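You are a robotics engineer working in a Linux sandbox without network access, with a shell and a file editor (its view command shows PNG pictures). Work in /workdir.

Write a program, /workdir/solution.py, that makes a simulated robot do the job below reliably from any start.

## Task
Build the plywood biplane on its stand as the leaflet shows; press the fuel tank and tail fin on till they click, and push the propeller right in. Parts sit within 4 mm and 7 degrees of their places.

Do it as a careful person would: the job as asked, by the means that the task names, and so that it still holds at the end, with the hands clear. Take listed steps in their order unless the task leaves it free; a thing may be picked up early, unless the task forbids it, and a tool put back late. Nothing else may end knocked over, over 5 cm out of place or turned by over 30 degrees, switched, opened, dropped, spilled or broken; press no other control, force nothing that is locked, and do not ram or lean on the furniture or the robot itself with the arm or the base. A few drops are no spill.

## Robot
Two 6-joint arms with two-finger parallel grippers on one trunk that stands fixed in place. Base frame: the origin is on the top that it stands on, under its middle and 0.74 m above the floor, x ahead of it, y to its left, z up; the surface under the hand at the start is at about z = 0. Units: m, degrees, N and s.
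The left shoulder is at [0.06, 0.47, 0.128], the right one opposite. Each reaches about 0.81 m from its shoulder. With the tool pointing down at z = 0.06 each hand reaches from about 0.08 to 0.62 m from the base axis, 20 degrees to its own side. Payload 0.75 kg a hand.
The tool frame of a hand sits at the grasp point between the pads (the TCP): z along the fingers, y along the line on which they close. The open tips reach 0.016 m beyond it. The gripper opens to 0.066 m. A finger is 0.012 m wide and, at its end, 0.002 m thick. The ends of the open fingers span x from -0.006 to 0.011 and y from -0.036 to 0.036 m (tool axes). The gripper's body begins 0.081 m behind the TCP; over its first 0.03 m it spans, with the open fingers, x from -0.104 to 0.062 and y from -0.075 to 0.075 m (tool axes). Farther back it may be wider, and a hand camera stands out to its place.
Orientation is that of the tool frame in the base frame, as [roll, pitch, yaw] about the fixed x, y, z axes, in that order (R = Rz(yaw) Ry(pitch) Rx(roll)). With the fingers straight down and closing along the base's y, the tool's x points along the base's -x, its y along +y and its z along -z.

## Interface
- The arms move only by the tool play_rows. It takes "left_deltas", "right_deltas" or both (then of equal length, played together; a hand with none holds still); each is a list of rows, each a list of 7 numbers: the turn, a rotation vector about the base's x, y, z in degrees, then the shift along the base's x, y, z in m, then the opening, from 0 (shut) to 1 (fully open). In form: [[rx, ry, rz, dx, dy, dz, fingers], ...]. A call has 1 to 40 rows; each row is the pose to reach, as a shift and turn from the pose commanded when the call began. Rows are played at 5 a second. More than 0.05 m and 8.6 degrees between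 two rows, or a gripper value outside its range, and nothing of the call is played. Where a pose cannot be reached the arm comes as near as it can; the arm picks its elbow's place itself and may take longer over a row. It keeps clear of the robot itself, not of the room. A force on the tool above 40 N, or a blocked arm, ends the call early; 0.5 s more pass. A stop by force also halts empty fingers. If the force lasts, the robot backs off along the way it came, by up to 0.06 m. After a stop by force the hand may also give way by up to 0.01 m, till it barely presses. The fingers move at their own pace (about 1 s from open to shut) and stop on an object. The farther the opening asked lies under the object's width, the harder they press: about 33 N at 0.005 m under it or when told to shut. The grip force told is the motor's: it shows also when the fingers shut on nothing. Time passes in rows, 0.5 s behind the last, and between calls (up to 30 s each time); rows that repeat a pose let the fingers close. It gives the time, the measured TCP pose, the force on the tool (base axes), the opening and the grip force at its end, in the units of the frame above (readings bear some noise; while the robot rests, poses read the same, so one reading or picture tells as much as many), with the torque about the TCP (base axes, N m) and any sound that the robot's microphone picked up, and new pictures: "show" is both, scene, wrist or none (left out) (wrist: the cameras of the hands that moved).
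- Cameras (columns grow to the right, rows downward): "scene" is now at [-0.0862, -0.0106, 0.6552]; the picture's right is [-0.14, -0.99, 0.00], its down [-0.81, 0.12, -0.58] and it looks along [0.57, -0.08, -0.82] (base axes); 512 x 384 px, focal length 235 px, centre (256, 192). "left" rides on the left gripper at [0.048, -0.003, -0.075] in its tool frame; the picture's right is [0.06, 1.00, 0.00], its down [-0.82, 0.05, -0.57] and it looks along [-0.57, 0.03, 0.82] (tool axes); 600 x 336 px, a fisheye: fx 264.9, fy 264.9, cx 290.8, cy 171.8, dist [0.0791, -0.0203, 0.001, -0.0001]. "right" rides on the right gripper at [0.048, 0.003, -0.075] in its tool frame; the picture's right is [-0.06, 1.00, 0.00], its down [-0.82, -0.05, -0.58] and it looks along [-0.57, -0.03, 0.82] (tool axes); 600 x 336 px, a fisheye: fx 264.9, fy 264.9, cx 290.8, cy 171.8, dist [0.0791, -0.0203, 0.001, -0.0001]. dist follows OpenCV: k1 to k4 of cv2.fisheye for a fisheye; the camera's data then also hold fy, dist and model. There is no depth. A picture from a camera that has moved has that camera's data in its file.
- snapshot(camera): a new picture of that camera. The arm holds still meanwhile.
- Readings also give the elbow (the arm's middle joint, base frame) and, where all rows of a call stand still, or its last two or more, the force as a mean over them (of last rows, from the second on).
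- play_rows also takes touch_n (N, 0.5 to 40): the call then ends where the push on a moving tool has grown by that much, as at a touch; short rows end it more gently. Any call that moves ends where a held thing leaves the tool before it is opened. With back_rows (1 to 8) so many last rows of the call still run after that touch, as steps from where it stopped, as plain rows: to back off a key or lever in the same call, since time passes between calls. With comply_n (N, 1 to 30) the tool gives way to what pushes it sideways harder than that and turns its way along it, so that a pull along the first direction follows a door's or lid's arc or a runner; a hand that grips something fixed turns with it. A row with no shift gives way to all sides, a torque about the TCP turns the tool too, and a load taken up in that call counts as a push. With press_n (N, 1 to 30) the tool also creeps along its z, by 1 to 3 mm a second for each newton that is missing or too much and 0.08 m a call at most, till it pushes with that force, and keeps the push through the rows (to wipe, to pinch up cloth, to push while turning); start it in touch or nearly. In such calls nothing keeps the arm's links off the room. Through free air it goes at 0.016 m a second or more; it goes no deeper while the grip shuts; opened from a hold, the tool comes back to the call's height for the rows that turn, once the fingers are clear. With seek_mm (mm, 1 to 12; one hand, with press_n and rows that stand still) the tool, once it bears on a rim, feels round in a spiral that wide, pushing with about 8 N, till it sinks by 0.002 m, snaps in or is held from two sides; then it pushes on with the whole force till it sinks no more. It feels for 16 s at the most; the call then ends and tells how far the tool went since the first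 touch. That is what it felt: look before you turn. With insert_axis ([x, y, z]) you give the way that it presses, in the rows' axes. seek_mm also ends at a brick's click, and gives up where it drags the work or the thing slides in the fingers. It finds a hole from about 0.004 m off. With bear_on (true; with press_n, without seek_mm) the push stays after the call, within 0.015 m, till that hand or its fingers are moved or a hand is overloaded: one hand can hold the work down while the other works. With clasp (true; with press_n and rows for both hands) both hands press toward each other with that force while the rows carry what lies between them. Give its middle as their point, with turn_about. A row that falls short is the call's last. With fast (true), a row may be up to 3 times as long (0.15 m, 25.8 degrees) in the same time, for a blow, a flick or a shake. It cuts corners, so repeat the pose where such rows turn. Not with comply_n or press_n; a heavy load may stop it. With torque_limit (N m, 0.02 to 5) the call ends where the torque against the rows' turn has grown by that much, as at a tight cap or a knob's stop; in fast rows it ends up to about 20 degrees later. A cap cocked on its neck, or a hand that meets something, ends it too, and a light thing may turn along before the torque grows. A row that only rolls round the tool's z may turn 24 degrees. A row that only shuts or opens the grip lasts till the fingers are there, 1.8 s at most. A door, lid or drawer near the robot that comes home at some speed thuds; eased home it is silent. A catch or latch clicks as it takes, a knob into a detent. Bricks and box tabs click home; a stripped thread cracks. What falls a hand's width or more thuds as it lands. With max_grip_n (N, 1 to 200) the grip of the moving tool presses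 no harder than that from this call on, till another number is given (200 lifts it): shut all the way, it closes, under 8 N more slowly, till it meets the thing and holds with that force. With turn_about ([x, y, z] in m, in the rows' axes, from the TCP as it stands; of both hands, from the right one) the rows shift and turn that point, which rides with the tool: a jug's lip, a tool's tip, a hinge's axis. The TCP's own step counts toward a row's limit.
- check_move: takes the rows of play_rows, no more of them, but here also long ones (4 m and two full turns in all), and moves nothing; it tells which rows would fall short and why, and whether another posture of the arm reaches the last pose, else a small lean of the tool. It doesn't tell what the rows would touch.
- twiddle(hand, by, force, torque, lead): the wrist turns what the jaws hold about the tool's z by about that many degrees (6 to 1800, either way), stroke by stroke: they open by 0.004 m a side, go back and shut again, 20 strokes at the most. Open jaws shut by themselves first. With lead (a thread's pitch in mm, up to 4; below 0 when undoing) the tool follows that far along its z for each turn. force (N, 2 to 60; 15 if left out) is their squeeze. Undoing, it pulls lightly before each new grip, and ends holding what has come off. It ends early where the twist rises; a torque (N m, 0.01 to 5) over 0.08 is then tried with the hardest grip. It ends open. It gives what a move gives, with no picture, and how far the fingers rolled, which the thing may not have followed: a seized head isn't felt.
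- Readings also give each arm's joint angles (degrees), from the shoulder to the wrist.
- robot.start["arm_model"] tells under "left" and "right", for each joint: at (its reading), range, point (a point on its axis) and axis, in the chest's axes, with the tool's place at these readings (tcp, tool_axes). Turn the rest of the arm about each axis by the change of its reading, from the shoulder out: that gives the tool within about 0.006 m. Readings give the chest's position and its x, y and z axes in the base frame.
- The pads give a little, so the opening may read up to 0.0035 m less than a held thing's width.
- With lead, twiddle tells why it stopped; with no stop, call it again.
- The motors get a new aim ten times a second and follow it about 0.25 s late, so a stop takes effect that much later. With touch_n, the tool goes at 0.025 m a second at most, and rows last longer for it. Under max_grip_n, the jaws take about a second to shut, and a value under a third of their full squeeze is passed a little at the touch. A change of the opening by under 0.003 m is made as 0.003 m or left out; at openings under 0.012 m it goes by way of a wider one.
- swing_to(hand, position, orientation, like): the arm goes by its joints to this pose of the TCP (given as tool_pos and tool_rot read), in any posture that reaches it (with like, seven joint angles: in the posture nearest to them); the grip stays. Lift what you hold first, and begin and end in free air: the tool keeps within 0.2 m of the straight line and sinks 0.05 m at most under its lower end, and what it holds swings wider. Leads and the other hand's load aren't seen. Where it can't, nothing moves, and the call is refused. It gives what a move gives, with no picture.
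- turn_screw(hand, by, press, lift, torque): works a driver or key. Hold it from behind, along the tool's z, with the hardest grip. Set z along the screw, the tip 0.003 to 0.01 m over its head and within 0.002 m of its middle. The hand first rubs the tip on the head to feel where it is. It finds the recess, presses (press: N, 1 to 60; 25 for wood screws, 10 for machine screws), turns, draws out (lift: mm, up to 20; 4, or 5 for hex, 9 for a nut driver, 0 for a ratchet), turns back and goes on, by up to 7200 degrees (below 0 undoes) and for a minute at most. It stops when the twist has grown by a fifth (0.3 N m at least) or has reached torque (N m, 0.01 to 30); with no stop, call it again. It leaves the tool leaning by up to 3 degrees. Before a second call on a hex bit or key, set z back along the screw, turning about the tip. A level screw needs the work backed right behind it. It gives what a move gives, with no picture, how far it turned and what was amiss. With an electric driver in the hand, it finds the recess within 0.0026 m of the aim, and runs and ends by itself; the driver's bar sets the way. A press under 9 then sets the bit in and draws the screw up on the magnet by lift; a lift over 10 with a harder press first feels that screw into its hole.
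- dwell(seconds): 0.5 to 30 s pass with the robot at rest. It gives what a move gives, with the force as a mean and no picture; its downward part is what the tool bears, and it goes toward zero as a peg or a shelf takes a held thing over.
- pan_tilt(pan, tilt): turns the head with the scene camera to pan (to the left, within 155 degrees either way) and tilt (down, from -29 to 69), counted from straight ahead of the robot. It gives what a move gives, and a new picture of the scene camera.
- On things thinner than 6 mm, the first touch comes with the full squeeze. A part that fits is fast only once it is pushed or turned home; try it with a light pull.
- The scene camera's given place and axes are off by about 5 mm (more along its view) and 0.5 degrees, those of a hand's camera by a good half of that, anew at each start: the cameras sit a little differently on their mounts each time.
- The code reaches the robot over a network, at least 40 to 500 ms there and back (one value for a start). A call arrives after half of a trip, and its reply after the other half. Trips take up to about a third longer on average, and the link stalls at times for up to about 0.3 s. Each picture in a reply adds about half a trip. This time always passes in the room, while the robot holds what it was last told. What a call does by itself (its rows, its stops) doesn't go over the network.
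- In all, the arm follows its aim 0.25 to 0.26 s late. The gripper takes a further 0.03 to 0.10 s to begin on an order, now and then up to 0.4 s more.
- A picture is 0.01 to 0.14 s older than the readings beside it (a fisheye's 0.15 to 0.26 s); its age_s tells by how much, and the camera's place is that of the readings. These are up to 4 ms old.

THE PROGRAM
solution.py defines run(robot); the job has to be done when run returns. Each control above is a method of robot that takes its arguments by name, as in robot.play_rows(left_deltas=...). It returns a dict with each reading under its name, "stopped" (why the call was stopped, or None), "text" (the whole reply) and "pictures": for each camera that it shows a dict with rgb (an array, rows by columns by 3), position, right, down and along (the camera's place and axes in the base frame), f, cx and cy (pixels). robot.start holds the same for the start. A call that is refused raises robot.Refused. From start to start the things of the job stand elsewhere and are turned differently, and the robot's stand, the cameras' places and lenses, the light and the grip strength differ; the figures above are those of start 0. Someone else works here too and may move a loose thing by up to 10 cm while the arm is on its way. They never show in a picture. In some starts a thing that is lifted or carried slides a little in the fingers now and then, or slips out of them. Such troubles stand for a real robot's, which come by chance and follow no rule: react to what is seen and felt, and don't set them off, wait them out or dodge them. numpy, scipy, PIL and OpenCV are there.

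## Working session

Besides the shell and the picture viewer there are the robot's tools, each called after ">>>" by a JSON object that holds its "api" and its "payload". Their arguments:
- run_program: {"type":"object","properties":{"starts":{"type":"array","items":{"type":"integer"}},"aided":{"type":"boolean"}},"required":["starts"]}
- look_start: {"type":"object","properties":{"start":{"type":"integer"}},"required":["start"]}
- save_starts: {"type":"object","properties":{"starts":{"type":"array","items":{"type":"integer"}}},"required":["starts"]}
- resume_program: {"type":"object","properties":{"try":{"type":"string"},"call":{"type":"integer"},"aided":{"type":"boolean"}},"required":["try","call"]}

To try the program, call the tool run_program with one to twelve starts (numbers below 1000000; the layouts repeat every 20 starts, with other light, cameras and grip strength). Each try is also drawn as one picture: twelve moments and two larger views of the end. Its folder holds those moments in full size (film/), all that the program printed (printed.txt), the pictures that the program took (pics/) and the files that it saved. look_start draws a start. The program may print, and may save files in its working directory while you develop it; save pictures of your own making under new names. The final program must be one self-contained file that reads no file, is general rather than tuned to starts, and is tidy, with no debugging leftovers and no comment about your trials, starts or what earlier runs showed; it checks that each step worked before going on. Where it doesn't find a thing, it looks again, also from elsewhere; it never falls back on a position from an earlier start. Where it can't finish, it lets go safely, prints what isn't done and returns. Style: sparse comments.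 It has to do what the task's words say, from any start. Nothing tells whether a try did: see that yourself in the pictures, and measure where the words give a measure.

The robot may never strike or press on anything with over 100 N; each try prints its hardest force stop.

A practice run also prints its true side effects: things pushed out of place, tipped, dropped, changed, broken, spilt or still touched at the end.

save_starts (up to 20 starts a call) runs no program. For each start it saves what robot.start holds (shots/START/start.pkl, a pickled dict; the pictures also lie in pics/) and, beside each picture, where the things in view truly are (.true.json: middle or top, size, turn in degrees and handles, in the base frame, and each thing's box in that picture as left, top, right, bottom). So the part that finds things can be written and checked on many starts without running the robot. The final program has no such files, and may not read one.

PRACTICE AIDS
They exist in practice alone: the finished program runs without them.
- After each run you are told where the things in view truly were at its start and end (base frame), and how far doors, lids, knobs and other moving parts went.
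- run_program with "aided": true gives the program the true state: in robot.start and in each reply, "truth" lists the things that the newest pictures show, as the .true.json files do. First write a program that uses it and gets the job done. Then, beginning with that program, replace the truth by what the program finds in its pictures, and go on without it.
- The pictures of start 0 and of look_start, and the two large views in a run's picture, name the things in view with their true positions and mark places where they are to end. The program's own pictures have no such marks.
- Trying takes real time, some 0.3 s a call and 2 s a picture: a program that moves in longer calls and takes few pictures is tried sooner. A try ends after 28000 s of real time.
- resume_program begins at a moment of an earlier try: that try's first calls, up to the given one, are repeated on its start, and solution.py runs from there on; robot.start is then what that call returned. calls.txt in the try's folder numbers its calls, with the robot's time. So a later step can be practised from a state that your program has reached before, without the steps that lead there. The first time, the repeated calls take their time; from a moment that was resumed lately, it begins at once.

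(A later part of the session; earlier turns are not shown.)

```bash
cd /workdir; cat src/g_plan.py; cat src/f_rig.py
```

```text
from f_rig import *
# ---------------------------------------------------------------- grips

class Part:
    """Where a part goes on the stand, on what, and how; and where it can be gripped.

    Its mouth is the middle of the joint's leading face, of the given size; it slides on by its depth.
    A site is (axis along which the fingers close, width, middle, cost of fitting the part with that grip).
    Its spot is (point, axes along which the fingertips may be open, opening) for pressing it down.
    """

    def __init__(self, place, on, depth, mouth, size, male, spot, sites, alike=(pose(),), axes=np.eye(3)):
        self.place, self.depth, self.size = pose(p=np.array(place) * MM), depth * MM, np.array(size) * MM
        self.mouth, self.on, self.male, self.sites, self.alike = pose(axes, np.array(mouth) * MM), on, male, sites, alike
        self.out, self.spot = axes[:, 2], spot


def wing_sites(chord):
    return ([(Y, chord, (x, 0, z), abs(x) / 20 + abs(z - 3) / 4) for x in (0, -25, 25, -55, 55) for z in (.7, 3, 5.3)]
            + [(Z, 6, (15, y * (chord / 2 - 7), 3), 12) for y in (-1, 1)])


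def likes(height=None, ends=True):
    """The turns that leave a part looking the same: end for end, and upside down."""
    return [A @ B for A in (pose(), pose(rz(np.pi)))[:1 + ends] for B in [pose()] + ([pose(ry(np.pi), height * MM * Z)] if height else [])]


PARTS = {
    'undercarriage': Part((0, -26, 8), 'stand', 12, (0, 0, 0), (24, 6), True, ((0, 0, 71), (X, Y), 0),
                          [(X, 6, (0, 0, 60), 0), (Y, 20, (0, 0, 60), .5), (X, 30, (0, 0, 49), .3), (Y, 36, (0, 0, 49), .3),
                           (Y, 6, (0, 0, 20), 1), (Y, 6, (23, 0, 30), 2), (Y, 6, (-23, 0, 30), 2)], likes()),
    'lower wing': Part((0, -26, 60), 'undercarriage', 19, (0, 0, 0), (6, 19), False, ((0, 0, 6), (X,), 18), wing_sites(42), likes(6)),
    'fuselage': Part((0, 2.9, 66), 'undercarriage', 13, (0, -28.9, 0), (6, 19), False, ((0, 9, 25.7), (X, Y), 0),
                     [(X, 18.5, (0, y, z), abs(y + 25) / 25) for y, z in ((-62, 22), (-29, 24), (-10, 22), (10, 17), (35, 20))]
                     + [(X, 6, (0, -28.9, 46), .7), (Y, 20, (0, -28.9, 60), 6), (Z, 34.7, (0, -60, 17.3), 12)]),
    'strut': Part((78, -26, 60), 'lower wing', 6, (0, 0, 0), (6, 25), True, ((0, 0, 64), (Y,), 0),
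                  [(X, 6, (0, 0, 54), .5), (Y, 36, (0, 0, 52), .3), (X, 6, (0, 0, 32), 0), (Y, 36, (0, 0, 12), .3), (X, 6, (0, 0, 10), 3)], likes(64)),
    'upper wing': Part((0, -26, 118), 'fuselage', 18, (0, 0, 0), (6, 19), False, ((0, 0, 6), (X,), 22), wing_sites(48), likes(6)),
    'tank': Part((0, -26, 124), 'fuselage', 12, (0, 0, 0), (6, 19), False, ((0, 0, 12.8), (Y,), 26),
                 [(X, 20, (0, y, z), abs(y) / 9) for y in (0, -9, 9) for z in (4.3, 8.5)] + [(Y, 36, (0, 0, z), .3) for z in (4.3, 8.5)]
                 + [(Z, 12.8, (0, y, 6.4), 9) for y in (-12, 12)], likes(12.8)),
    'tailplane': Part((0, 71, 91.7), 'fuselage', 18, (0, 0, 0), (6, 15), False, ((0, 0, 6), (X,), 16),
                      [(Y, 34, (0, 0, z), 0) for z in (.7, 5.3)] + [(Z, 6, (x, 9, 3), 3) for x in (-28, 28)], likes(6, False)),
    'fin': Part((0, 72.2, 97.7), 'fuselage', 12, (0, -1.2, 0), (6, 15), False, ((0, 5.5, 41.8), (Y,), 0),
                [(X, 6, (0, 2, 21.5), 0), (Y, 28, (0, -1.2, 8.5), .3), (X, 16, (0, -1.2, 8.5), .3), (X, 6, (0, 7, 33), 1)]),
    'propeller': Part((0, -75, 76), 'fuselage', 22, (0, 17, 10), (5, 5), True, None,
                      [(Y, 6, (x, -8.5, 10), abs(x) / 12 - 1.5) for x in (-19, 19, -32, 32)] + [(Z, 16, (x, -8.5, 10), 1) for x in (-22, 22)]
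                      + [(Z, 15, (0, -12.5, 10), 1)], likes(20, False), rx(np.pi / 2)),
}
SNAPPING = 'tank', 'fin'


class Grip:
    """A pose of the tool in a part's frame."""

    def __init__(self, T, width, cost, margin=16 * MM, askew=0):
        self.T, self.width, self.cost, self.askew = T, width, cost, askew
        self.opening = min(width + margin, WIDEST)


def backed(T, distance):
    return T @ pose(p=-distance * Z)


def grounded(name, start, grip, height):
    """The tool's pose for a grip on a loose part; fingertips that come near its underside are set at this height over it."""
    T = start @ grip.T
    low = min(apply(B, s.corners)[:, 2].min() for s, B in hand(T, grip.opening)[:2]) - apply(start, SHAPES[name].corners)[:, 2].min()
    return shifted(T, (height - low) * Z * (abs(low) < 3.5 * MM))


@functools.cache
def grips(name, tight=False):
    """The grips on a part. Those for tight places open less, and may be askew."""
    found, body = [], [(SHAPES[name], pose())]
    for (axis, width, middle, cost), angle, sign in itertools.product(PARTS[name].sites, range(-165, 181, 15), (1, -1)):
        approach = turn(axis * angle * DEG) @ (X if axis[2] else -Z)
        frame = pose(np.c_[np.cross(sign * axis, approach), sign * axis, approach], np.array(middle) * MM)
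        if gap(hand(frame @ pose(p=-PAD), (width + 5) * MM), body, 2 * MM) >= 1.5 * MM:
            for askew in (0, -8, 8) if tight else (0,):
                grip = Grip(frame @ pose(rx(askew * DEG)) @ pose(p=-PAD), width * MM, cost, (8 if tight else 16) * MM, abs(askew))
                if gap(hand(grip.T, grip.opening)[:2] + hand(backed(grip.T, 12 * MM), grip.opening)[:2], body, 2 * MM) >= 1.5 * MM:
                    found.append(grip)
    return found


def awkwardness(q):
    a = q / DEG
    return (max(55 - a[2], 0) / 25) ** 2 + (max(a[2] - 140, 0) / 20) ** 2 + (a[3] / 130) ** 2 + (max(35 - a[4], a[4] - 105, 0) / 18) ** 2 + (a[5] / 160) ** 4


def strain(arm, poses):
    """How awkward these poses are, one after the other; infinite if the arm can't take them."""
    qs = np.array([ik(arm.side, T) for T in poses])
    if not reachable(qs) or np.ptp(qs, axis=0).max() > 60 * DEG:
        return np.inf
    return max(awkwardness(q) for q in qs)


def tilted(part, corner, amount):
    """The part's pose, in its own frame, with one corner of the joint leading."""
    angles = np.where(part.size < 10 * MM, 10, 6) * corner * amount * DEG * (.7 if part is PARTS['upper wing'] else 1)
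    pivot = part.mouth @ pose(p=np.r_[corner * part.size / 2, 0])
    return pivot @ pose(turn([-angles[1], angles[0], 0])) @ inv(pivot)


CORNERS = np.array([(1, 1), (-1, -1), (1, -1), (-1, 1)])


class Planner:
    """Chooses arms and grips that take a part from where it is to its place."""

    def __init__(self, rig, thing, goal, obstacles=None):
        self.rig, self.thing, self.start, self.goal, self.part = rig, thing, thing.pose(), goal, PARTS[thing.name]
        self.obstacles = obstacles or rig.world.bodies(thing, *rig.arms)
        self.slack = 2.5 * MM * (thing.parent in rig.arms and not obstacles)
        if thing.parent is None:
            # A loose part that seems sunk into what it lies on is taken to lie on top.
            above = min(apply(self.start, thing.shape.corners), key=lambda corner: corner[2]) + 4 * MM * Z
            self.start = shifted(self.start, max(4 * MM - cast(self.obstacles, above, -Z[None])[0][0], 0) * Z)

    def cramp(self, arm, poses, width, least):
        room = .008
        for T in poses:
            room = self.rig.room(arm, ik(arm.side, T), self.obstacles, room, width)
            if room < least - self.slack:
                return np.inf
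        return (1 - room / .008) ** 2 * 2

    def picking(self, arm, grip):
        T = self.start @ grip.T
        cost = np.inf if T[2, 2] > .05 else strain(arm, [T, backed(T, .05), shifted(T, .04 * Z)]) * .6 + (1 + T[2, 2]) * 1.5
        if cost == np.inf:
            return cost
        if self.thing.parent in (None, *self.rig.arms):
            T = grounded(self.thing.name, self.start, grip, 2 * MM)
        return cost + self.cramp(arm, [T, backed(T, .02), backed(T, .05)], grip.opening, 1.2 * MM)

    def blinded(self, arm, grip, poses):
        """The cost of something coming close to the camera, or between it and the part."""
        eyes = np.array([apply(T, arm.camera.T[:3, 3]) for T in poses])
        cost = 7 * (1 - min(shape.nearest(apply(inv(B), eyes), .04) for shape, B in self.obstacles) / .04)
        for eye, T in zip(eyes, poses) if cost else ():
            rays = apply(T @ inv(grip.T), self.thing.shape.skin[::7]) - eye
            cost += 8 * (cast(self.obstacles, eye - 4 * MM * Z, rays / norm(rays, axis=1)[:, None])[0] < .05).mean()
        return cost

    def surroundings(self):
        points = np.vstack([apply(B, shape.skin) for shape, B in self.obstacles])
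        points = points[norm(points - apply(self.goal @ self.part.mouth, self.part.depth * Z), axis=1) < .035]
        return points[::len(points) // 40 + 1]

    def hidden(self, arm, T, width):
        """The share of what lies round the joint that is behind the fingers or outside the picture."""
        view = T @ arm.camera.T
        far = norm(self.surroundings - view[:3, 3], axis=1)
        rays = (self.surroundings - view[:3, 3]) / far[:, None]
        outside = (abs(rays @ view[:3, :2]) > [.82, .55]).any(1)
        return (outside | (cast(hand(T, width)[:2], view[:3, 3], rays, False)[0] < far)).sum() / max(len(far), 1)

    def corners(self, arm, grip, goal):
        entry = goal @ pose(p=self.part.out * self.part.depth)
        found = []
        for corner in CORNERS:
            T = entry @ tilted(self.part, corner, 1) @ grip.T
            # Feeling upward for the hole in the nose would lift the model out of its joints.
            cost = strain(arm, [T, goal @ grip.T, shifted(T, goal[:3, :3] @ self.part.out * .02)]) + 3 * (self.part.mouth[2, :2] @ corner > .5)
            if cost < np.inf:
                found.append((cost + self.cramp(arm, [T], grip.width, 2 * MM) + self.blinded(arm, grip, [T, goal @ grip.T]), corner))
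        return sorted((f for f in found if f[0] < np.inf), key=lambda f: f[0])

    def seating(self, arm, grip, alike):
        """The cost of fitting the part with this grip, turned as one of its likes."""
        T = self.goal @ alike @ grip.T
        if T[2, 2] > .05 or strain(arm, [T, backed(T, .04)]) == np.inf:
            return np.inf
        hovering = shifted(T, self.goal[:3, :3] @ self.part.out * (self.part.depth + 4 * MM))
        cost = grip.cost + (1 + T[2, 2]) * 3 + 2 * (alike[2, 2] < 0) + 10 * max(self.hidden(arm, hovering, grip.width) - .3, 0)
        cost += self.cramp(arm, [T], grip.width + 5 * MM, .5 * MM)
        cost += cost < np.inf and self.cramp(arm, [backed(T, .015), backed(T, .04)], grip.width + 10 * MM, 2 * MM)
        corners = self.corners(arm, Grip(alike @ grip.T, grip.width, 0), self.goal) if cost < np.inf else []
        return cost + corners[0][0] + .2 * (4 - len(corners)) if corners else np.inf

    def best_seating(self, arm, grip):
        return min(((self.seating(arm, grip, alike), alike) for alike in self.part.alike), key=lambda s: s[0])

    @staticmethod
    def apart(first, second):
        """Whether two hands can hold the part together, and come and go."""
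        a, b = first.T, second.T
        if a[:3, 2] @ b[:3, 2] > .5:
            return False
        holding = hand(a, first.width), hand(b, second.width)
        moving = [hand(g.T, g.width + .012) + hand(backed(g.T, .02), g.width + .012) for g in (first, second)]
        return all(gap(x, y, .006) >= .005 for x, y in ((moving[0], holding[1]), (moving[1], holding[0])))

    def meeting(self, giver, first, second):
        """A pose of the part at which one hand can pass it to the other."""
        taker, rng = self.rig.other(giver), self.rig.rng
        across = unit(first.T[:3, 2] - second.T[:3, 2]) * (1 if giver.side == 'right' else -1)
        base = turn(unit(np.cross(across, Y)) * np.arccos(np.clip(across @ Y, -1, 1)))
        middle, options = (first.T[:3, 3] + second.T[:3, 3]) / 2, []
        for _ in range(500):
            R = turn(rng.normal(size=3) * .35) @ ry(rng.uniform(-np.pi, np.pi)) @ base
            spot = rng.uniform([.12, -.25, .07], [.42, .25, .26])
            H = pose(R, spot - R @ middle)
            cost = strain(giver, [H @ first.T, backed(H @ first.T, .04)])
            cost += cost < np.inf and strain(taker, [H @ second.T, backed(H @ second.T, .05)])
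            if cost < np.inf:
                options.append((cost * .5 + spot[2] * 6 + 1.5 * np.exp(-(norm(spot[:2] - self.goal[:2, 3]) / .13) ** 2), H))
        for cost, H in sorted(options, key=lambda o: o[0])[:60]:
            qs = [ik(giver.side, H @ first.T), ik(taker.side, H @ second.T)]
            if all(self.rig.room(arm, ik(arm.side, T), self.obstacles, .021, WIDEST, load, q) > .02 for arm, T, load, q in (
                    (giver, H @ first.T, (self.thing.shape, inv(first.T)), None), (giver, backed(H @ first.T, .05), None, qs[1]),
                    (taker, H @ second.T, None, None), (taker, backed(H @ second.T, .05), None, qs[0]))):
                return cost, H
        return np.inf, None

    def picks(self, tight, avoid=()):
        """The ways to pick the part up as (cost, arm, grip), the best first."""
        self.rig.boldness = 6 * MM * tight
        found = [(self.picking(arm, grip) + grip.askew / 8 + avoid.count((arm, grip)), arm, grip)
                 for arm in self.rig.arms for grip in grips(self.thing.name, tight)]
        return sorted((f for f in found if f[0] < np.inf), key=lambda f: f[0])

    def pinches(self):
        """Some rough grips from above, wherever the fingers can span the part, as (arm, grip)."""
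        skin, centre, found = apply(self.start, self.thing.shape.skin), self.thing.centre(), []
        for point, yaw, lean in itertools.product([centre, *(.4 * centre + .6 * skin[::len(skin) // 15])], range(0, 360, 15), (-20, 0, 20)):
            R, local = rz(yaw * DEG) @ DOWN @ ry(lean * DEG), (skin - point) @ rz(yaw * DEG)
            span = local[abs(local[:, 0]) < 8 * MM, 1]
            if len(span) and np.ptp(span) < .057:
                middle = np.r_[(point + R[:, 1] * (span.min() + span.max()) / 2)[:2], skin[:, 2].min() + 7 * MM]
                T = pose(R, middle - R @ PAD)
                found += [(norm(middle - centre) / .005 + np.ptp(span) / .02 + strain(arm, [T]), arm, Grip(inv(self.start) @ T, np.ptp(span), 0, 9 * MM))
                          for arm in self.rig.arms]
        return list(itertools.islice(((arm, grip) for _, arm, grip in sorted(found, key=lambda f: f[0]) if self.picking(arm, grip) < np.inf
                                      and gap(hand(grip.T, grip.opening), [(self.thing.shape, pose())], MM) >= MM), 8))

    def ends(self):
        found = [(self.best_seating(arm, grip)[0], arm, grip) for arm in self.rig.arms for grip in grips(self.thing.name)]
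        return [f for f in found if f[0] < np.inf]

    def plan(self, starts):
        """The least cost from one of the starts on, and a list of (arm, grip, where that grip is taken)."""
        plans = [(cost + self.best_seating(arm, grip)[0], [(arm, grip, None)]) for cost, arm, grip in starts]
        best = min(plans, key=lambda p: p[0], default=(np.inf, None))
        if best[0] > 7 and starts:
            pairs = sorted(((a[0] + b[0] + 3, a, b) for a in starts for b in self.ends if a[1] is not b[1]), key=lambda p: p[0])
            tried = 0
            for cost, (_, giver, first), (_, taker, second) in pairs[:1500]:
                if cost + 1.5 > best[0] or tried > 25:
                    break
                if self.apart(first, second):
                    tried += 1
                    extra, H = self.meeting(giver, first, second)
                    if cost + extra < best[0]:
                        best = cost + extra, [(giver, first, None), (taker, second, H)]
        return best if best[0] < np.inf else (np.inf, None)
from e_arm import *
# ---------------------------------------------------------------- moving

WIDEST, FRONT = .066, .65
SAG = np.array([0, -.1, -.15, -.5, -.39, 0]) * DEG
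STOPS = np.array([[-174, -103, 3, -174, -125, -174], [174, 69.5, 177, 174, 125.5, 174]]) * DEG
FRICTION = np.array([.3, .6, .5, .25, .25, .35]) * DEG
STIFFNESS = np.array([43, 170, 170, 40, 30, 11])
SIGNS = np.array(np.meshgrid(1, *[[1, -1]] * 5)).reshape(6, -1).T
PARKED = {side: np.array([yaw, -8, 97, 0, 91, yaw]) * DEG for side, yaw in (('left', -28), ('right', 28))}
POLE = Shape(Hull([(x - .4 * z * .3, y, z) for x, y in disc(52, 8, 0) for z in (0, 600)], 'grey'), step=30 * MM)
FOOT = Shape(Prism('z', 0, 22, [disc(108, 8, 0)], 'dark', 'dark', True), Prism('z', 0, 190, [disc(72, 8, 0)], 'dark', 'dark', True), step=30 * MM)
FEET = [(FOOT, pose(p=s * [1, 1, 0])) for s in SHOULDER.values()]
# The robot refuses to take a hand into this zone round either foot.
GUARD = Shape(Prism('z', 0, 108, [disc(116, 16, 0)], 'dark', 'dark', True), step=30 * MM)
FIXTURES, GUARDS = FEET + [(POLE, pose())], [(GUARD, T) for _, T in FEET]


def limbs(side, q):
    """Centres of balls, 45 mm in radius, along the arm."""
    T, points, _ = chain(side, q)
    u, upper = np.linspace(0, 1, 7)[:, None], rz(q[0]) @ ry(q[1]) @ (UPPER_ARM * Z)
    return np.vstack([points[1] + upper * u[3:], points[2] + (points[3] - points[2]) * u, points[3] + T[:3, 2] * .05])


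def reachable(q, slack=0.):
    return bool((q > LOWEST - slack).all() and (q < HIGHEST + slack).all())


class Route:
    """Finds joint angles from where an arm is to a goal that keep clear of everything."""

    OFF = [(0, 0), (.03, 0), (0, .04), (.07, 0), (.04, .06), (.12, 0), (.08, .1), (.19, 0)]

    def __init__(self, rig, arm, goal):
        self.rig, self.arm, self.start, self.goal = rig, arm, arm.q + arm.bias, goal
        self.obstacles, self.load = rig.world.bodies(arm, arm.held), arm.held and (arm.held.shape, arm.held.T)
        self.ends = [(fk(arm.side, q), self.room(q, .02)) for q in (self.start, goal)]
        self.trees = [[self.start]], [[goal]]

    def room(self, q, limit):
        return self.rig.room(self.arm, q, self.obstacles, limit, load=self.load, partner=self.rig.other(self.arm).q)

    def steps(self, nodes, fineness=1):
        path = []
        for a, b in zip(nodes, nodes[1:]):
            d = between(fk(self.arm.side, a), fk(self.arm.side, b))
            n = int(fineness * max(norm(d[:3]) / .02, abs(b - a).max() / (4 * DEG))) + 1
            path += [a + (b - a) * (k + 1) / n for k in range(n)]
        return path

    def free(self, nodes, margin):
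        """Whether a way keeps the margin, or near its ends about as much room as there is there."""
        for fineness in (1, 3):
            for q in np.random.default_rng(0).permutation(self.steps(nodes, fineness)):
                T = fk(self.arm.side, q)
                need = min(margin, *(g - 2 * MM + 6 * margin * max(norm(between(E, T) * [1, 1, 1, .1, .1, .1]) - .025, 0) for E, g in self.ends))
                if self.room(q, need + MM) < need:
                    return False
        return True

    def away(self, q, up, back):
        moved = ik(self.arm.side, shifted(fk(self.arm.side, q) @ pose(p=-back * Z), up * Z))
        return moved if reachable(moved) and abs(moved - q).max() < 50 * DEG else q - np.array([0, 2.2, -.7, 0, 0, 0]) * (up + back)

    def plain(self):
        """Ways that step up or back at both ends; where there is little room, those that don't come last."""
        def cost(pair):
            return np.sum(pair) + sum(g < .01 and not any(step) for step, (_, g) in zip(pair, self.ends))

        vias = [(cost(pair), pair, []) for pair in itertools.product(self.OFF, self.OFF)]
        vias += [(cost((step, step)) + .5, (step, step), [PARKED[self.arm.side]]) for step in self.OFF]
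        for _, (first, last), middle in sorted(vias, key=lambda via: via[0]):
            nodes = [self.away(self.start, *first), *middle, self.away(self.goal, *last)]
            if all(reachable(q, 8 * DEG) for q in nodes):
                yield [self.start, *nodes, self.goal]

    def explored(self, margin, rounds):
        """Grows a tree of free moves from each end till their nearest branches can be linked."""
        rng = self.rig.rng
        for k in range(rounds):
            tree = self.trees[k % 2]
            base = self.away(tree[rng.integers(len(tree))][-1], *rng.uniform(0, .06, 2) * rng.integers(2))
            q = np.clip(base + rng.normal(size=6) * [.3, .3, .4, .4, .4, .7] * rng.uniform(.1, 1), LOWEST, HIGHEST)
            branch = min(tree, key=lambda b: norm(b[-1] - q))
            if self.free([branch[-1], q], margin):
                tree.append(branch + [q])
                out, back = (min(t, key=lambda b: norm(b[-1] - q)) for t in self.trees)
                if self.free([out[-1], back[-1]], margin):
                    nodes = out + back[::-1]
                    for i in range(len(nodes) - 3, 1, -1):
                        if self.free([nodes[i - 1], nodes[i + 1]], margin):
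                            del nodes[i]
                    return nodes

    def path(self):
        """The way in steps: long ones where there is room to spare, else short ones with a halt at each corner."""
        for margin, rounds in ((.025, 100), (.012, 300), (.004, 1500)):
            nodes = next((way for way in self.plain() if self.free(way, margin)), None) or self.explored(margin, rounds)
            if nodes:
                path = self.steps(nodes if margin > .02 else np.repeat(nodes, 2, axis=0))
                return path[:3] + path[3:-4:1 + (margin > .02)] + path[3:][-4:] + path[-1:] * 2
        raise Trouble('no free way for the %s arm' % self.arm.side)


class Rig:
    def __init__(self, robot):
        self.robot, self.world, self.wall, self.clicks, self.boldness = robot, World(), .565, 0, 0
        self.rng = np.random.default_rng(0)
        self.arms = [Arm(self.world, side, robot.start) for side in ('left', 'right')]
        self.stated = Camera.stated(robot.start['pictures']['scene'])
        self.head = Camera(self.world, 'head', self.stated, spread(5, .5))
        for arm in self.arms:
            arm.command, arm.adrift, arm.opening, arm.trim = arm.tool, True, WIDEST, np.array([0, -.24, -.06, 0, 0, 0]) * DEG

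    def other(self, arm):
        return self.arms[arm is self.arms[0]]

    def call(self, control, **arguments):
        reply = getattr(self.robot, control)(**arguments)
        for arm in self.arms:
            if arm.side + '_tool_pos' in reply:
                arm.read(reply)
        self.clicks += any(sound in reply['text'].partition('heard')[2] for sound in ('snap', 'click'))
        return reply

    def snapshot(self, arm):
        return Picture(self.call('snapshot', camera=arm.side)['pictures'][arm.side], arm.camera)

    def look(self, arm, *focus):
        picture = self.snapshot(arm)
        self.world.observe(picture, focus)
        arm.looks += arm.seen
        return picture

    def calibrate(self, arm):
        """Finds how a camera sits on its hand: what changes in the picture as the fingers shut gives their outline."""
        self.anchor(arm)
        before = self.snapshot(arm).image
        self.fingers(arm, .02)
        picture, centre = self.snapshot(arm), apply(arm.pose(), PAD)
        change = np.log((picture.image + 10) / (before + 10))
        moved = np.clip(norm(change - np.median(change, (0, 1)), axis=2) / .12 - .5, 0, 1)
        moved = cv2.erode(cv2.medianBlur(moved, 5), np.ones((3, 3)))[..., None]
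        picture.image = np.float32(moved * COLOURS['dark'][0] + (1 - moved) * arm.camera.mat)
        G = self.world.relation(arm, arm.camera, centre)
        fit = Fit(picture, arm.bodies()[:2], [], centre, G @ self.world.cov @ G.T + spread(.03, .02))
        if fit.support > .55:
            self.world.constrain(G, fit.motion, np.linalg.inv(fit.information / 15 + np.linalg.inv(spread(30, 10))))
        self.fingers(arm, WIDEST)
        self.look(arm)

    def look_round(self, pan, tilt):
        data = self.call('pan_tilt', pan=pan, tilt=tilt)['pictures']['scene']
        self.head.T, self.stated = Camera.stated(data) @ inv(self.stated) @ self.head.T, Camera.stated(data)
        self.head.loosen(spread(1.5, .2))
        picture = Picture(data, self.head)
        self.world.observe(picture)
        return picture

    def aim(self, arm, q, lead=0):
        """The pose to command so that the arm truly comes to rest at the joint angles q."""
        load = gravity_torques(arm.side, q)
        return fk(arm.side, np.clip(q - arm.error[:6] - arm.error[6:12] * load - arm.error[12:] + SAG * load + arm.trim + lead, *STOPS))

    def anchor(self, arm):
        """The arm's command; if that isn't known exactly, it gets one where it stands."""
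        if arm.adrift:
            T = self.aim(arm, arm.q + arm.bias)
            with contextlib.suppress(self.robot.Refused):
                reply = self.call('swing_to', hand=arm.side, position=T[:3, 3].tolist(), like=arm.joints,
                                  orientation=Rotation.from_matrix(T[:3, :3]).as_euler('xyz', degrees=True).tolist())
                arm.command, arm.adrift = arm.tool if reply['stopped'] else T, bool(reply['stopped'])
        return arm.command

    def play(self, arm, poses):
        rows = []
        for A, B in zip([self.anchor(arm), *poses], poses):
            d = between(A, B)
            n = int(max(norm(d[:3]) / .048, norm(d[3:]) / (8.3 * DEG))) + 1
            rows += [nudged(A, d * (k + 1) / n) for k in range(n)]
        for k in range(0, len(rows), 40):
            steps = np.array([between(arm.command, T) for T in rows[k:k + 40]])
            deltas = np.c_[steps[:, 3:] / DEG, steps[:, :3], [arm.opening / WIDEST] * len(steps)].tolist()
            reply = self.call('play_rows', **{arm.side + '_deltas': deltas}, show='none')
            arm.command = rows[k + len(steps) - 1]
            if reply['stopped'] or any('out of reach' in key for key in reply):
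                arm.command, arm.adrift = arm.tool, True
                raise Trouble('a move ended early: %s' % (reply['stopped'] or 'out of reach'))

    def fingers(self, arm, opening):
        arm.opening = min(opening, WIDEST)
        for _ in range(3 * (abs(arm.width - arm.opening) > 1.5 * MM)):
            width = arm.width
            self.play(arm, [self.anchor(arm)] * 3)
            if abs(arm.width - arm.opening) < 1.5 * MM or abs(arm.width - width) < .3 * MM:
                break

    def follow(self, arm, poses, point=PAD, pushes=None, tail=6):
        """Leads the tool through true poses, with a point of it pushing with the given forces.

        Moving joints are led by their friction, and the others are shaken by as much so that they don't stick.
        """
        last, rows, n = arm.q + arm.bias, [], len(poses) + tail
        for k in range(n):
            i = min(k, len(poses) - 1)
            q = ik(arm.side, poses[i])
            T, points, axes = chain(arm.side, q)
            J = np.cross(axes, apply(T, point) - points)
            if k == 0:
                signs = SIGNS[norm((SIGNS * FRICTION) @ J, axis=1).argmin()]
            moving, last = np.clip((q - last) / (.5 * FRICTION), -1, 1), q
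            shake = 1.2 * signs * (-1) ** (k // 2) * min(1, (n - 1 - k) / max(tail / 2, 1))
            strain = 0 if pushes is None else J @ pushes[i] / STIFFNESS
            rows.append(self.aim(arm, q, strain + FRICTION * (.7 * moving + (1 - abs(moving)) * shake)))
        self.play(arm, rows)

    def glide(self, arm, T, speed=.025, tail=2):
        start, d = arm.pose(), between(arm.pose(), T)
        n = int(max(norm(d[:3]), norm(d[3:]) * .1) / speed * 5) + 1
        self.follow(arm, [nudged(start, d * (k + 1) / n) for k in range(n)], tail=tail)

    def settle(self, arm, T, tolerance, point=PAD, tries=3):
        """Comes to rest with a point of the tool within the tolerance, if it can."""
        for _ in range(tries):
            self.glide(arm, T, tail=10)
            arm.trim = np.clip(arm.trim + .2 * (ik(arm.side, T) - arm.q - arm.bias), -.6 * DEG, .6 * DEG)
            if norm(apply(arm.pose(), point) - apply(T, point)) < tolerance:
                break

    def room(self, arm, q, obstacles, limit, width=None, load=None, partner=None):
        """The least gap, up to the limit, between an arm with its load and all else."""
        T, balls, width = fk(arm.side, q), limbs(arm.side, q), arm.width if width is None else width
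        own = hand(T, width) + ([(load[0], T @ load[1])] if load else [])
        corners = np.vstack([apply(B, s.corners) for s, B in own])
        far = np.maximum(corners.max(0), balls.max(0) + .045)
        limit = min(limit, corners[:, 2].min(), balls[:, 2].min() - .045, 4 * (self.wall - far[1]), FRONT - far[0])
        if partner is not None:
            its = limbs(self.other(arm).side, partner)
            limit = min(limit, norm(balls[:, None] - its, axis=2).min() - .09, norm(corners[:, None] - its, axis=2).min() - .045)
        for shape, B in obstacles:
            if shape.hi[2] > .1 or shape is PALM:
                limit = min(limit, shape.nearest(apply(inv(B), balls), limit + .045) - .045)
        if min(norm(corners - B[:3, 3] - .05 * Z, axis=1).min() for _, B in GUARDS) < .2:
            limit = gap(hand(self.aim(arm, q), width), GUARDS, limit - self.boldness) + self.boldness
        return gap(own, obstacles + FIXTURES, limit)

    def travel(self, arm, T):
        self.play(arm, [self.aim(arm, q) for q in Route(self, arm, ik(arm.side, T)).path()])

    def park(self, arm):
        if abs(arm.q + arm.bias - PARKED[arm.side]).max() > 6 * DEG:
            self.travel(arm, fk(arm.side, PARKED[arm.side]))
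```

```bash
cd /workdir; cat src/h_find.py; sed -n 305,322p src/i_job.py
```

```text
from g_plan import *
# ---------------------------------------------------------------- finding things

STEPS = ['undercarriage', 'lower wing', 'fuselage', 'strut', 'strut', 'upper wing', 'tank', 'tailplane', 'fin', 'propeller']
HEAD_POSES = [(0, 55), (12, 62), (-25, 50), (25, 50)]
SIGHT = unit(np.array([-.36, 0, .93]))
ANY_WAY = [unit(np.array(v, float)) for v in itertools.product((-1, 0, 1), repeat=3) if any(v)]


def holder(name, x, y, z, yaw=0):
    return name, pose(rz(yaw * DEG), np.array([x, y, z]) * MM)


HOLDERS = {'wing board': [holder('upper wing', 0, 68, 25), holder('lower wing', 0, -5, 25), holder('tailplane', -72, -76, 25)],
           'fuselage board': [holder('strut', 16.5, -46, 4), holder('strut', 54.5, -46, 4), holder('propeller', 90.5, -30, 33, 90),
                              holder('fuselage', -15.4, 52, 16, -90), holder('undercarriage', -66, -48, 4)]}


def upright(up):
    return rx(np.pi) if up @ Z < -.99 else turn(unit(np.cross(up, Z)) * np.arccos(min(up @ Z, 1)))


@functools.cache
def rests(name):
    """The ways up, in its own axes, in which a part can lie on a level top."""
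    shape = SHAPES[name]
    points = np.random.default_rng(0).uniform(shape.lo, shape.hi, (4000, 3))
    middle = points[np.min([piece.distance(points) for piece in shape.pieces], 0) < 0].mean(0)
    hull, found = ConvexHull(shape.corners), []
    normals, heights = hull.equations[:, :3], -hull.equations @ np.r_[middle, 1]
    for k in np.argsort(heights):
        rise = heights - heights[k] * (normals @ normals[k])
        if rise.min() > -1e-5 and (rise > .012 * MM)[normals @ normals[k] < .9999].all() and all(-normals[k] @ up < .9 for up in found):
            found.append(-normals[k])
    return found


class Search:
    """Where a picture differs from what is known, and how a missing thing would explain that."""

    def __init__(self, picture, world):
        self.picture, self.world, self.cargo = picture, world, []
        self.cost = np.minimum(picture.table[Picture.index(picture.image)], 7).astype(np.float32)
        self.update()

    def laden(self, name, T):
        return [(SHAPES[name], T)] + [(shape, T @ B) for shape, B in self.cargo]

    def update(self):
        self.view, self.known = self.picture.camera.pose(), self.world.bodies() + FEET
        (w, h), eye = self.picture.size, self.view[:3, 3]
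        uv = np.stack(np.meshgrid(np.arange(1., w + 1, 3), np.arange(1., h + 1, 3)), -1)
        rays = self.picture.rays(uv).reshape(-1, 3) @ self.view[:3, :3].T
        far, body, material, _ = cast(self.known, eye, rays)
        self.ground = (eye + rays * far[:, None]).reshape(*uv.shape[:2], 3)
        valid = ((self.ground[..., :2] > self.world.mat[0]) & (self.ground[..., :2] < self.world.mat[1])).all(-1) & self.picture.within(uv, 0)
        low = np.array([s.hi[2] < .1 and s not in (*FINGERS, PALM) for s, _ in self.known] + [True])[body]
        valid &= (norm(self.ground, axis=-1) > .06) & (low & (far < (1.2 if self.picture.lens is None else .42))).reshape(valid.shape)

        def full(mask):
            return np.kron(mask.reshape(valid.shape).astype(np.uint8), np.ones((3, 3), np.uint8))[:h, :w]

        usual = np.full((h, w), 7, np.float32)
        for m in np.unique(material):
            usual = np.where(cv2.dilate(full(material == m), np.ones((5, 5))), np.minimum(usual, self.cost[..., m]), usual)
        self.evidence = usual[..., None] - self.cost - .7
        # On a grey board a white thing shows by its edges alone.
        light, size = np.log(self.picture.image.mean(2) + 8), 5 if self.picture.lens is None else 15
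        board = cv2.erode(full(material == GREY), np.ones((5 + size // 3,) * 2))
        busy = (abs(cv2.GaussianBlur(light, (0, 0), .8) - cv2.GaussianBlur(light, (0, 0), 1.8)) > .014) * board
        busy = cv2.morphologyEx(busy, cv2.MORPH_CLOSE, cv2.getStructuringElement(cv2.MORPH_ELLIPSE, (size, size)))
        bright = light > cv2.GaussianBlur(light * board, (0, 0), 3 * size) / (cv2.GaussianBlur(board * 1., (0, 0), 3 * size) + 1e-6) + .13
        self.evidence[..., WHITE] = np.where(board, cv2.erode(busy, np.ones((2, 2))) * (2.7 + 3 * bright) - 1, self.evidence[..., WHITE])
        self.evidence *= full(valid)[..., None]

    def blobs(self, shape):
        main = [m for m in shape.materials if MATERIALS[m] not in ('dark', 'edge')]
        worth = (self.evidence[..., shape.materials].max(-1) > 1.5).astype(np.uint8)
        count, labels, boxes, middles = cv2.connectedComponentsWithStats(cv2.morphologyEx(worth, cv2.MORPH_CLOSE, np.ones((3, 3))))
        strength = np.maximum(self.evidence[..., main].max(-1).ravel() - 1.5, 0)
        total, mass = np.bincount(labels.ravel(), strength > 0, count), np.bincount(labels.ravel(), strength, count)
        found = []
        for k in np.argsort(-mass[1:])[:12] + 1:
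            u, v = middles[k].astype(int) // 3
            point = self.ground[v, u]
            share = total[k] * (norm(point - self.view[:3, 3]) / self.picture.f) ** 2 / shape.area
            if share > .03 and point[0] < .55 and point[2] < .15:
                found.append((abs(np.log(share / .5)) - np.log(mass[k] / total[k]), point, boxes[k, :4]))
        return [f[1:] for f in sorted(found, key=lambda f: f[0])[:4]]

    def guesses(self, name, point, box, ups):
        """Slides the thing's silhouettes over one blob."""
        shape, eye, half = SHAPES[name], self.view[:3, 3], 14 if name in PARTS else 22
        ahead = unit(point - eye)
        right = unit(np.cross(ahead, self.view[:3, 1]))
        axes = np.array([right, np.cross(ahead, right), ahead])
        pitch = shape.radius / half / (norm(point - eye) - .02)
        reach = half + int(min(max(box[2:]) / 2 / self.picture.f / pitch, 50)) + 3

        def fan(n):
            d = np.stack([*np.meshgrid(*[np.arange(-n, n + 1) * pitch] * 2), np.ones((2 * n + 1,) * 2)], -1) @ axes
            return d / norm(d, axis=-1, keepdims=True)

        wide, narrow = fan(reach), fan(half).reshape(-1, 3)
        uv = self.picture.project(wide @ self.view[:3, :3]).astype(np.float32)
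        blur = max(pitch * self.picture.f * .4, .3)
        maps = {m: cv2.remap(cv2.GaussianBlur(self.evidence[..., m], (0, 0), blur), uv[..., 0], uv[..., 1], cv2.INTER_LINEAR)
                for s, _ in self.laden(name, pose()) for m in s.materials}
        found = []
        for up in ups:
            for yaw in np.arange(0, 360, 20 if shape.radius < .04 else 10):
                R = rz(yaw * DEG) @ upright(up)
                height = shape.mid @ R[2] + (point[2] - (shape.corners @ R[2]).min() if name in PARTS else 0)

                def placed(d):
                    return pose(R, eye + d * (height - eye[2]) / min(d[2], -.05) - R @ shape.mid)

                _, body, material, _ = cast(self.laden(name, placed(ahead)), eye, narrow, floor=False)
                material = np.where(body >= 0, material, -1).reshape(2 * half + 1, -1)
                score = sum(cv2.matchTemplate(maps[m], (material == m).astype(np.float32), cv2.TM_CCORR) for m in maps)
                v, u = np.unravel_index(score.argmax(), score.shape)
                found.append((score[v, u] * (pitch * self.picture.f) ** 2, placed(wide[v + half, u + half])))
        return found

    def agreement(self, name, T, rays=3000):
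        """The evidence under the thing's silhouette, in all and on average, and how much of it is in view."""
        own = self.laden(name, T)
        uv = self.picture.project(apply(inv(self.view) @ T, SHAPES[name].skin))
        lo, hi = np.maximum(uv.min(0), 0), np.minimum(uv.max(0), self.picture.size - 1)
        step = max(1, np.sqrt(np.prod(np.maximum(hi - lo, 0)) / rays))
        grid = np.stack(np.meshgrid(np.arange(lo[0], hi[0], step), np.arange(lo[1], hi[1], step)), -1).reshape(-1, 2).round()
        _, body, material, _ = cast(own + self.known, self.view[:3, 3], self.picture.rays(grid) @ self.view[:3, :3].T)
        mine = (body >= 0) & (body < len(own))
        u, v = grid[mine].astype(int).T
        evidence = self.evidence[v, u, material[mine]].sum()
        return evidence * step ** 2, evidence / max(len(u), 1), self.picture.within(uv, 0).mean()

    def candidates(self, name, ups, hunches=()):
        shape, tried, results = SHAPES[name], [], []
        guesses = [g for point, box in self.blobs(shape) for g in self.guesses(name, point, box, ups)]
        guesses = sorted(guesses + [(self.agreement(name, T, 500)[0] * 1.3, T) for T in hunches], key=lambda g: -g[0])
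        for score, T in guesses[:150]:
            corners = np.vstack([apply(B, s.corners) for s, B in self.laden(name, T)])
            if score <= max(.4 * guesses[0][0], 0) or len(tried) >= (10 if max([0] + [r[0] for r in results]) > .8 else 30):
                break
            if any(norm(corners[::2, None] - other, axis=2).min(1).max() < min(.3 * shape.radius, .025) for other in tried):
                continue
            tried.append(corners)
            free = np.array([1, 1, 1] if name in PARTS else [.02, .02, 1])
            for k in (1, .4):
                centre = apply(T, shape.mid)
                cov = spread(free[[2, 2, 0]] * shape.radius * 70 * k, free * min(.3 / shape.radius + 2, 13) * k)
                ray = unit(centre - self.view[:3, 3])
                cov[:3, :3] += np.outer(ray, ray) * (.012 * k * free[0]) ** 2
                fit = Fit(self.picture, self.laden(name, T), self.known, centre, cov)
                T = nudged(pose(p=centre), fit.motion) @ pose(p=-centre) @ T
                if fit.support < .25:
                    break
            results.append((fit.support, *self.agreement(name, T), T, fit))
        return results


class Finder:
    """Keeps track of the things of the job."""

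    def __init__(self, rig):
        self.rig, self.world = rig, rig.world
        self.furniture = {name: self.missing(name) for name in ('stand', 'wing board', 'fuselage board', 'leaflet')}
        self.parts = [self.missing(name) for name in STEPS]
        self.find_furniture(Picture(rig.robot.start['pictures']['scene'], rig.head))

    def missing(self, name):
        thing = Thing(self.world, name, pose(), spread(1, 1))
        thing.found = False
        return thing

    def identify(self, thing, search, ups, hunches=(), least=.55):
        """Takes the best fitting of the search's candidates for the thing, if one is good enough."""
        search.cargo = [(p.shape, inv(thing.pose()) @ p.pose()) for p in self.parts if p.found and p.on(thing)]
        if not thing.T[:3, 3].any():
            search.cargo = [(SHAPES[name], T) for name, T in HOLDERS.get(thing.name, [])[:3]]
        found = [c for c in search.candidates(thing.name, ups, hunches)
                 if c[0] > least and c[2] > .3 and c[3] > .6 and -.015 < apply(c[4], thing.shape.corners)[:, 2].min() < .15]
        if not found:
            return False
        *_, T, fit = max(found, key=lambda c: c[0] ** 2 * c[1])
        thing.reset(T, spread(30, 20) if thing in self.parts else spread(np.array([30, 30, .1]), np.array([.1, .1, 10])))
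        thing.found = thing.seen = True
        G = self.world.relation(thing, search.picture.camera, thing.centre())
        self.world.constrain(G, np.zeros(6), np.linalg.inv(fit.information / 4 + np.linalg.inv(spread(15, 10))))
        search.update()
        return True

    def fill(self, board):
        """Supposes that the parts which are still missing are in the board's holders."""
        supposed = []
        for name, T in HOLDERS.get(board.name, []):
            thing = next((p for p in self.parts if p.name == name and not p.found), None)
            if thing and gap([(thing.shape, board.pose() @ T)], [b for p in self.parts for b in p.bodies()], MM) >= MM:
                thing.reset(T, spread(np.array([1, 1, .4]), np.array([.5, .5, .8])), board)
                thing.found = True
                supposed.append(thing)
        return supposed

    def find_furniture(self, picture):
        lost = [t for t in self.furniture.values() if not t.seen and (t.name != 'leaflet' or not t.found)]
        before = [(t.found, t.T) for t in lost]
        for thing in lost:
            thing.found = False
        search = Search(picture, self.world) if lost else None
        for thing, (found, T) in zip(lost, before):
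            if thing.name == 'leaflet':
                self.identify(thing, search, [], [pose(rz(a * DEG), (x, y, 0)) for x in np.arange(.47, .67, .03)
                                                  for y in np.arange(-.24, .25, .04) for a in (-105, -90, -75)])
            elif self.identify(thing, search, [Z], [T] * found):
                if not found and self.fill(thing):
                    search.update()
            else:
                thing.found = found

    def survey(self):
        rig = self.rig
        for arm in rig.arms:
            if not arm.looks:
                rig.calibrate(arm)
        for pan, tilt in HEAD_POSES:
            self.clear_view()
            self.find_furniture(rig.look_round(pan, tilt))
            if all(t.found for t in self.furniture.values()):
                break
        # The wall on the left leaves a margin beside the boards.
        rig.wall = max([rig.wall] + [apply(T, s.corners)[:, 1].max() + .13 for name in HOLDERS for s, T in self.furniture[name].bodies()])
        self.world.mat[:, 1] = rig.wall - 1.2, rig.wall - .02
        for name in ('fuselage board', 'wing board', 'stand'):
            board = self.furniture[name]
            if not board.found:
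                raise Trouble('the %s is not to be seen' % name)
            held = [p for p in self.parts if p.parent is board]
            self.inspect(board, *held, distance=.25)
            if not board.seen:
                self.look_over()
                self.inspect(board, *held, distance=.25)
            for part in held:
                part.found = part.seen
        for part in self.parts:
            if not part.found:
                self.search(part)

    def clear_view(self):
        for arm in self.rig.arms:
            self.rig.park(arm)

    def viewpoint(self, points, distance, arms, visited, thing, side):
        """An arm, and a pose from which its camera has a good view of the points."""
        rig, options, centre = self.rig, [], points.mean(0)
        for arm in arms:
            eye = arm.camera.T[:3, 3]
            for yaw, lean in itertools.product(range(0, 360, 15), (0, 15, 30, 45)):
                R = rz(yaw * DEG) @ DOWN @ ry(-lean * DEG)
                T = pose(R, centre - R @ (eye + SIGHT * distance))
                cost = strain(arm, [T]) * .7 + abs(lean - 15) / 40 + norm(ik(arm.side, T) - arm.q) * .3 + 4 * (R @ SIGHT) @ side
                options.append((cost + sum(3 * np.exp(-(norm(apply(T, eye) - v) / distance * 1.5) ** 2) for v in visited), arm, T))
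        best, others = (np.inf, None, None), self.world.bodies(thing, *rig.arms)
        for cost, arm, T in sorted(options, key=lambda o: o[0]):
            if cost >= best[0]:
                break
            eye = apply(T, arm.camera.T[:3, 3])
            far = norm(points - eye, axis=1)
            cost += 4 * (cast(others, eye, (points - eye) / far[:, None])[0] < far - 3 * MM).mean()
            if cost < best[0] and rig.room(arm, ik(arm.side, T), others + (thing.bodies() if thing else []), .021, WIDEST) > .02:
                best = cost, arm, T
        if best[1] is None and distance > .26:
            raise Trouble('no place to look from')
        return best[1:] if best[1] else self.viewpoint(points, distance + .04, arms, visited, thing, side)

    def go_and_see(self, points, distance, visited, thing=None, side=0 * Z):
        rig = self.rig
        arm, T = self.viewpoint(points, distance, [a for a in rig.arms if not a.held], visited, thing, side)
        rig.park(rig.other(arm))
        rig.travel(arm, T)
        rig.fingers(arm, WIDEST)
        visited.append(arm.camera.pose()[:3, 3])
        return arm

    def inspect(self, thing, *others, distance=.17, visited=None, side=0 * Z):
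        """Looks closely at a thing where it is thought to be, if possible from the given side."""
        arm = self.go_and_see(apply(thing.pose(), thing.shape.skin[::5]), distance, [] if visited is None else visited, thing, side)
        return self.rig.look(arm, thing, *others)

    def rest(self, thing):
        """A loose part touches what is under it."""
        points = apply(thing.pose(), thing.shape.corners)
        under = [b for t in self.furniture.values() for b in t.bodies()]
        height = np.min([points[:, 2]] + [s.pieces[0].distance(apply(inv(T), points)) for s, T in under], 0)
        if abs(height.min()) < 8 * MM:
            G = about(-points[height.argmin()])[2:3] @ thing.jacobian()
            self.world.constrain(G, -height.min(keepdims=True), np.eye(1) * (.7 * MM) ** 2)
            up = max((thing.pose()[:3, :3] @ up for up in rests(thing.name)), key=lambda up: up[2])
            if up[2] > np.cos(10 * DEG) and gap(thing.bodies(), self.world.bodies(thing), 3 * MM) > 2 * MM:
                self.world.constrain(thing.jacobian()[3:5], np.cross(up, Z)[:2], np.eye(2) * (.7 * DEG) ** 2)

    def recognise(self, thing, picture, visited):
        """Searches a close picture for a part, and confirms it from another side."""
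        search = Search(picture, self.world)
        if not (self.identify(thing, search, rests(thing.name), least=.7) or self.identify(thing, search, ANY_WAY, least=.5)):
            return False
        self.rest(thing)
        for _ in range(3):
            picture = self.inspect(thing, distance=.11 + thing.shape.radius, visited=visited)
            if thing.seen and thing.fit.support > .65:
                self.rest(thing)
                return True
            thing.found = False
            if not self.identify(thing, Search(picture, self.world), rests(thing.name) + ANY_WAY, [thing.pose()], .5):
                break
        thing.found = False
        return False

    def look_over(self):
        self.clear_view()
        for pan, tilt in HEAD_POSES:
            self.find_furniture(self.rig.look_round(pan, tilt))
            if all(t.seen for t in self.furniture.values() if t.name != 'leaflet'):
                break

    def locate(self, thing):
        """Looks for a part where it was, then there again if what it lay on has been moved, then all over."""
        for _ in range(thing.found * (1 + (thing.parent is not None))):
            self.inspect(thing)
            if thing.seen:
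                return
            if thing.parent is not None:
                self.look_over()
        self.search(thing)

    def search(self, thing):
        """Finds a part: where the head sees something of its colour, or else by going over the table."""
        last, visited = thing.centre() if thing.T[:3, 3].any() else self.furniture['wing board'].centre(), []
        thing.found = False
        for pan, tilt in HEAD_POSES[:2]:
            self.clear_view()
            picture = self.rig.look_round(pan, tilt)
            self.find_furniture(picture)
            for point, _ in Search(picture, self.world).blobs(thing.shape)[:3]:
                if self.search_at(thing, point, visited):
                    return
        for point in sorted(np.array(list(itertools.product((.12, .27, .42), np.arange(-.52, .5, .165), [0]))), key=lambda p: norm(p - last)):
            if self.search_at(thing, point, visited):
                return
        raise Trouble('the %s is not to be found' % thing.name)

    def search_at(self, thing, point, visited):
        try:
            arm = self.go_and_see(np.array([point + .01 * Z]), .21, visited)
            return self.recognise(thing, self.rig.look(arm), visited)
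        except Trouble:
            thing.found = False
            return False

        def free(T, margin):
            return (effort(T) < np.inf and gap([(thing.shape, T)], others + FIXTURES, margin) >= margin
                    and rig.room(arm, ik(arm.side, T @ inv(thing.T)), others, .002, arm.width + .013) > 0)

        def prospect(T):
            planner.start = T
            return min(planner.plan(planner.picks(False))[0], 20)

        for margin in (.04, .015):
            for up, yaw in itertools.product([*rests(thing.name), R[2]], range(0, 360, 30)) if not options else ():
                level = rz(yaw * DEG) @ upright(R @ up) @ R
                heights = thing.shape.corners @ level[2]
                risk = 100 * np.ptp(heights) + 20 * (np.ptp(heights) > .04 or all(up @ rest < .99 for rest in rests(thing.name)))
                spots = [pose(level, (x, y, 2 * MM - heights.min())) for x in np.arange(.12, .46, .055) for y in np.arange(-.33, .34, .055)]
                options += [(effort(T) + risk, T) for T in itertools.islice((T for T in sorted(spots, key=effort) if free(T, margin)), 1)]
        if not options:
            raise Trouble('no place to lay the %s down' % thing.name)
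```

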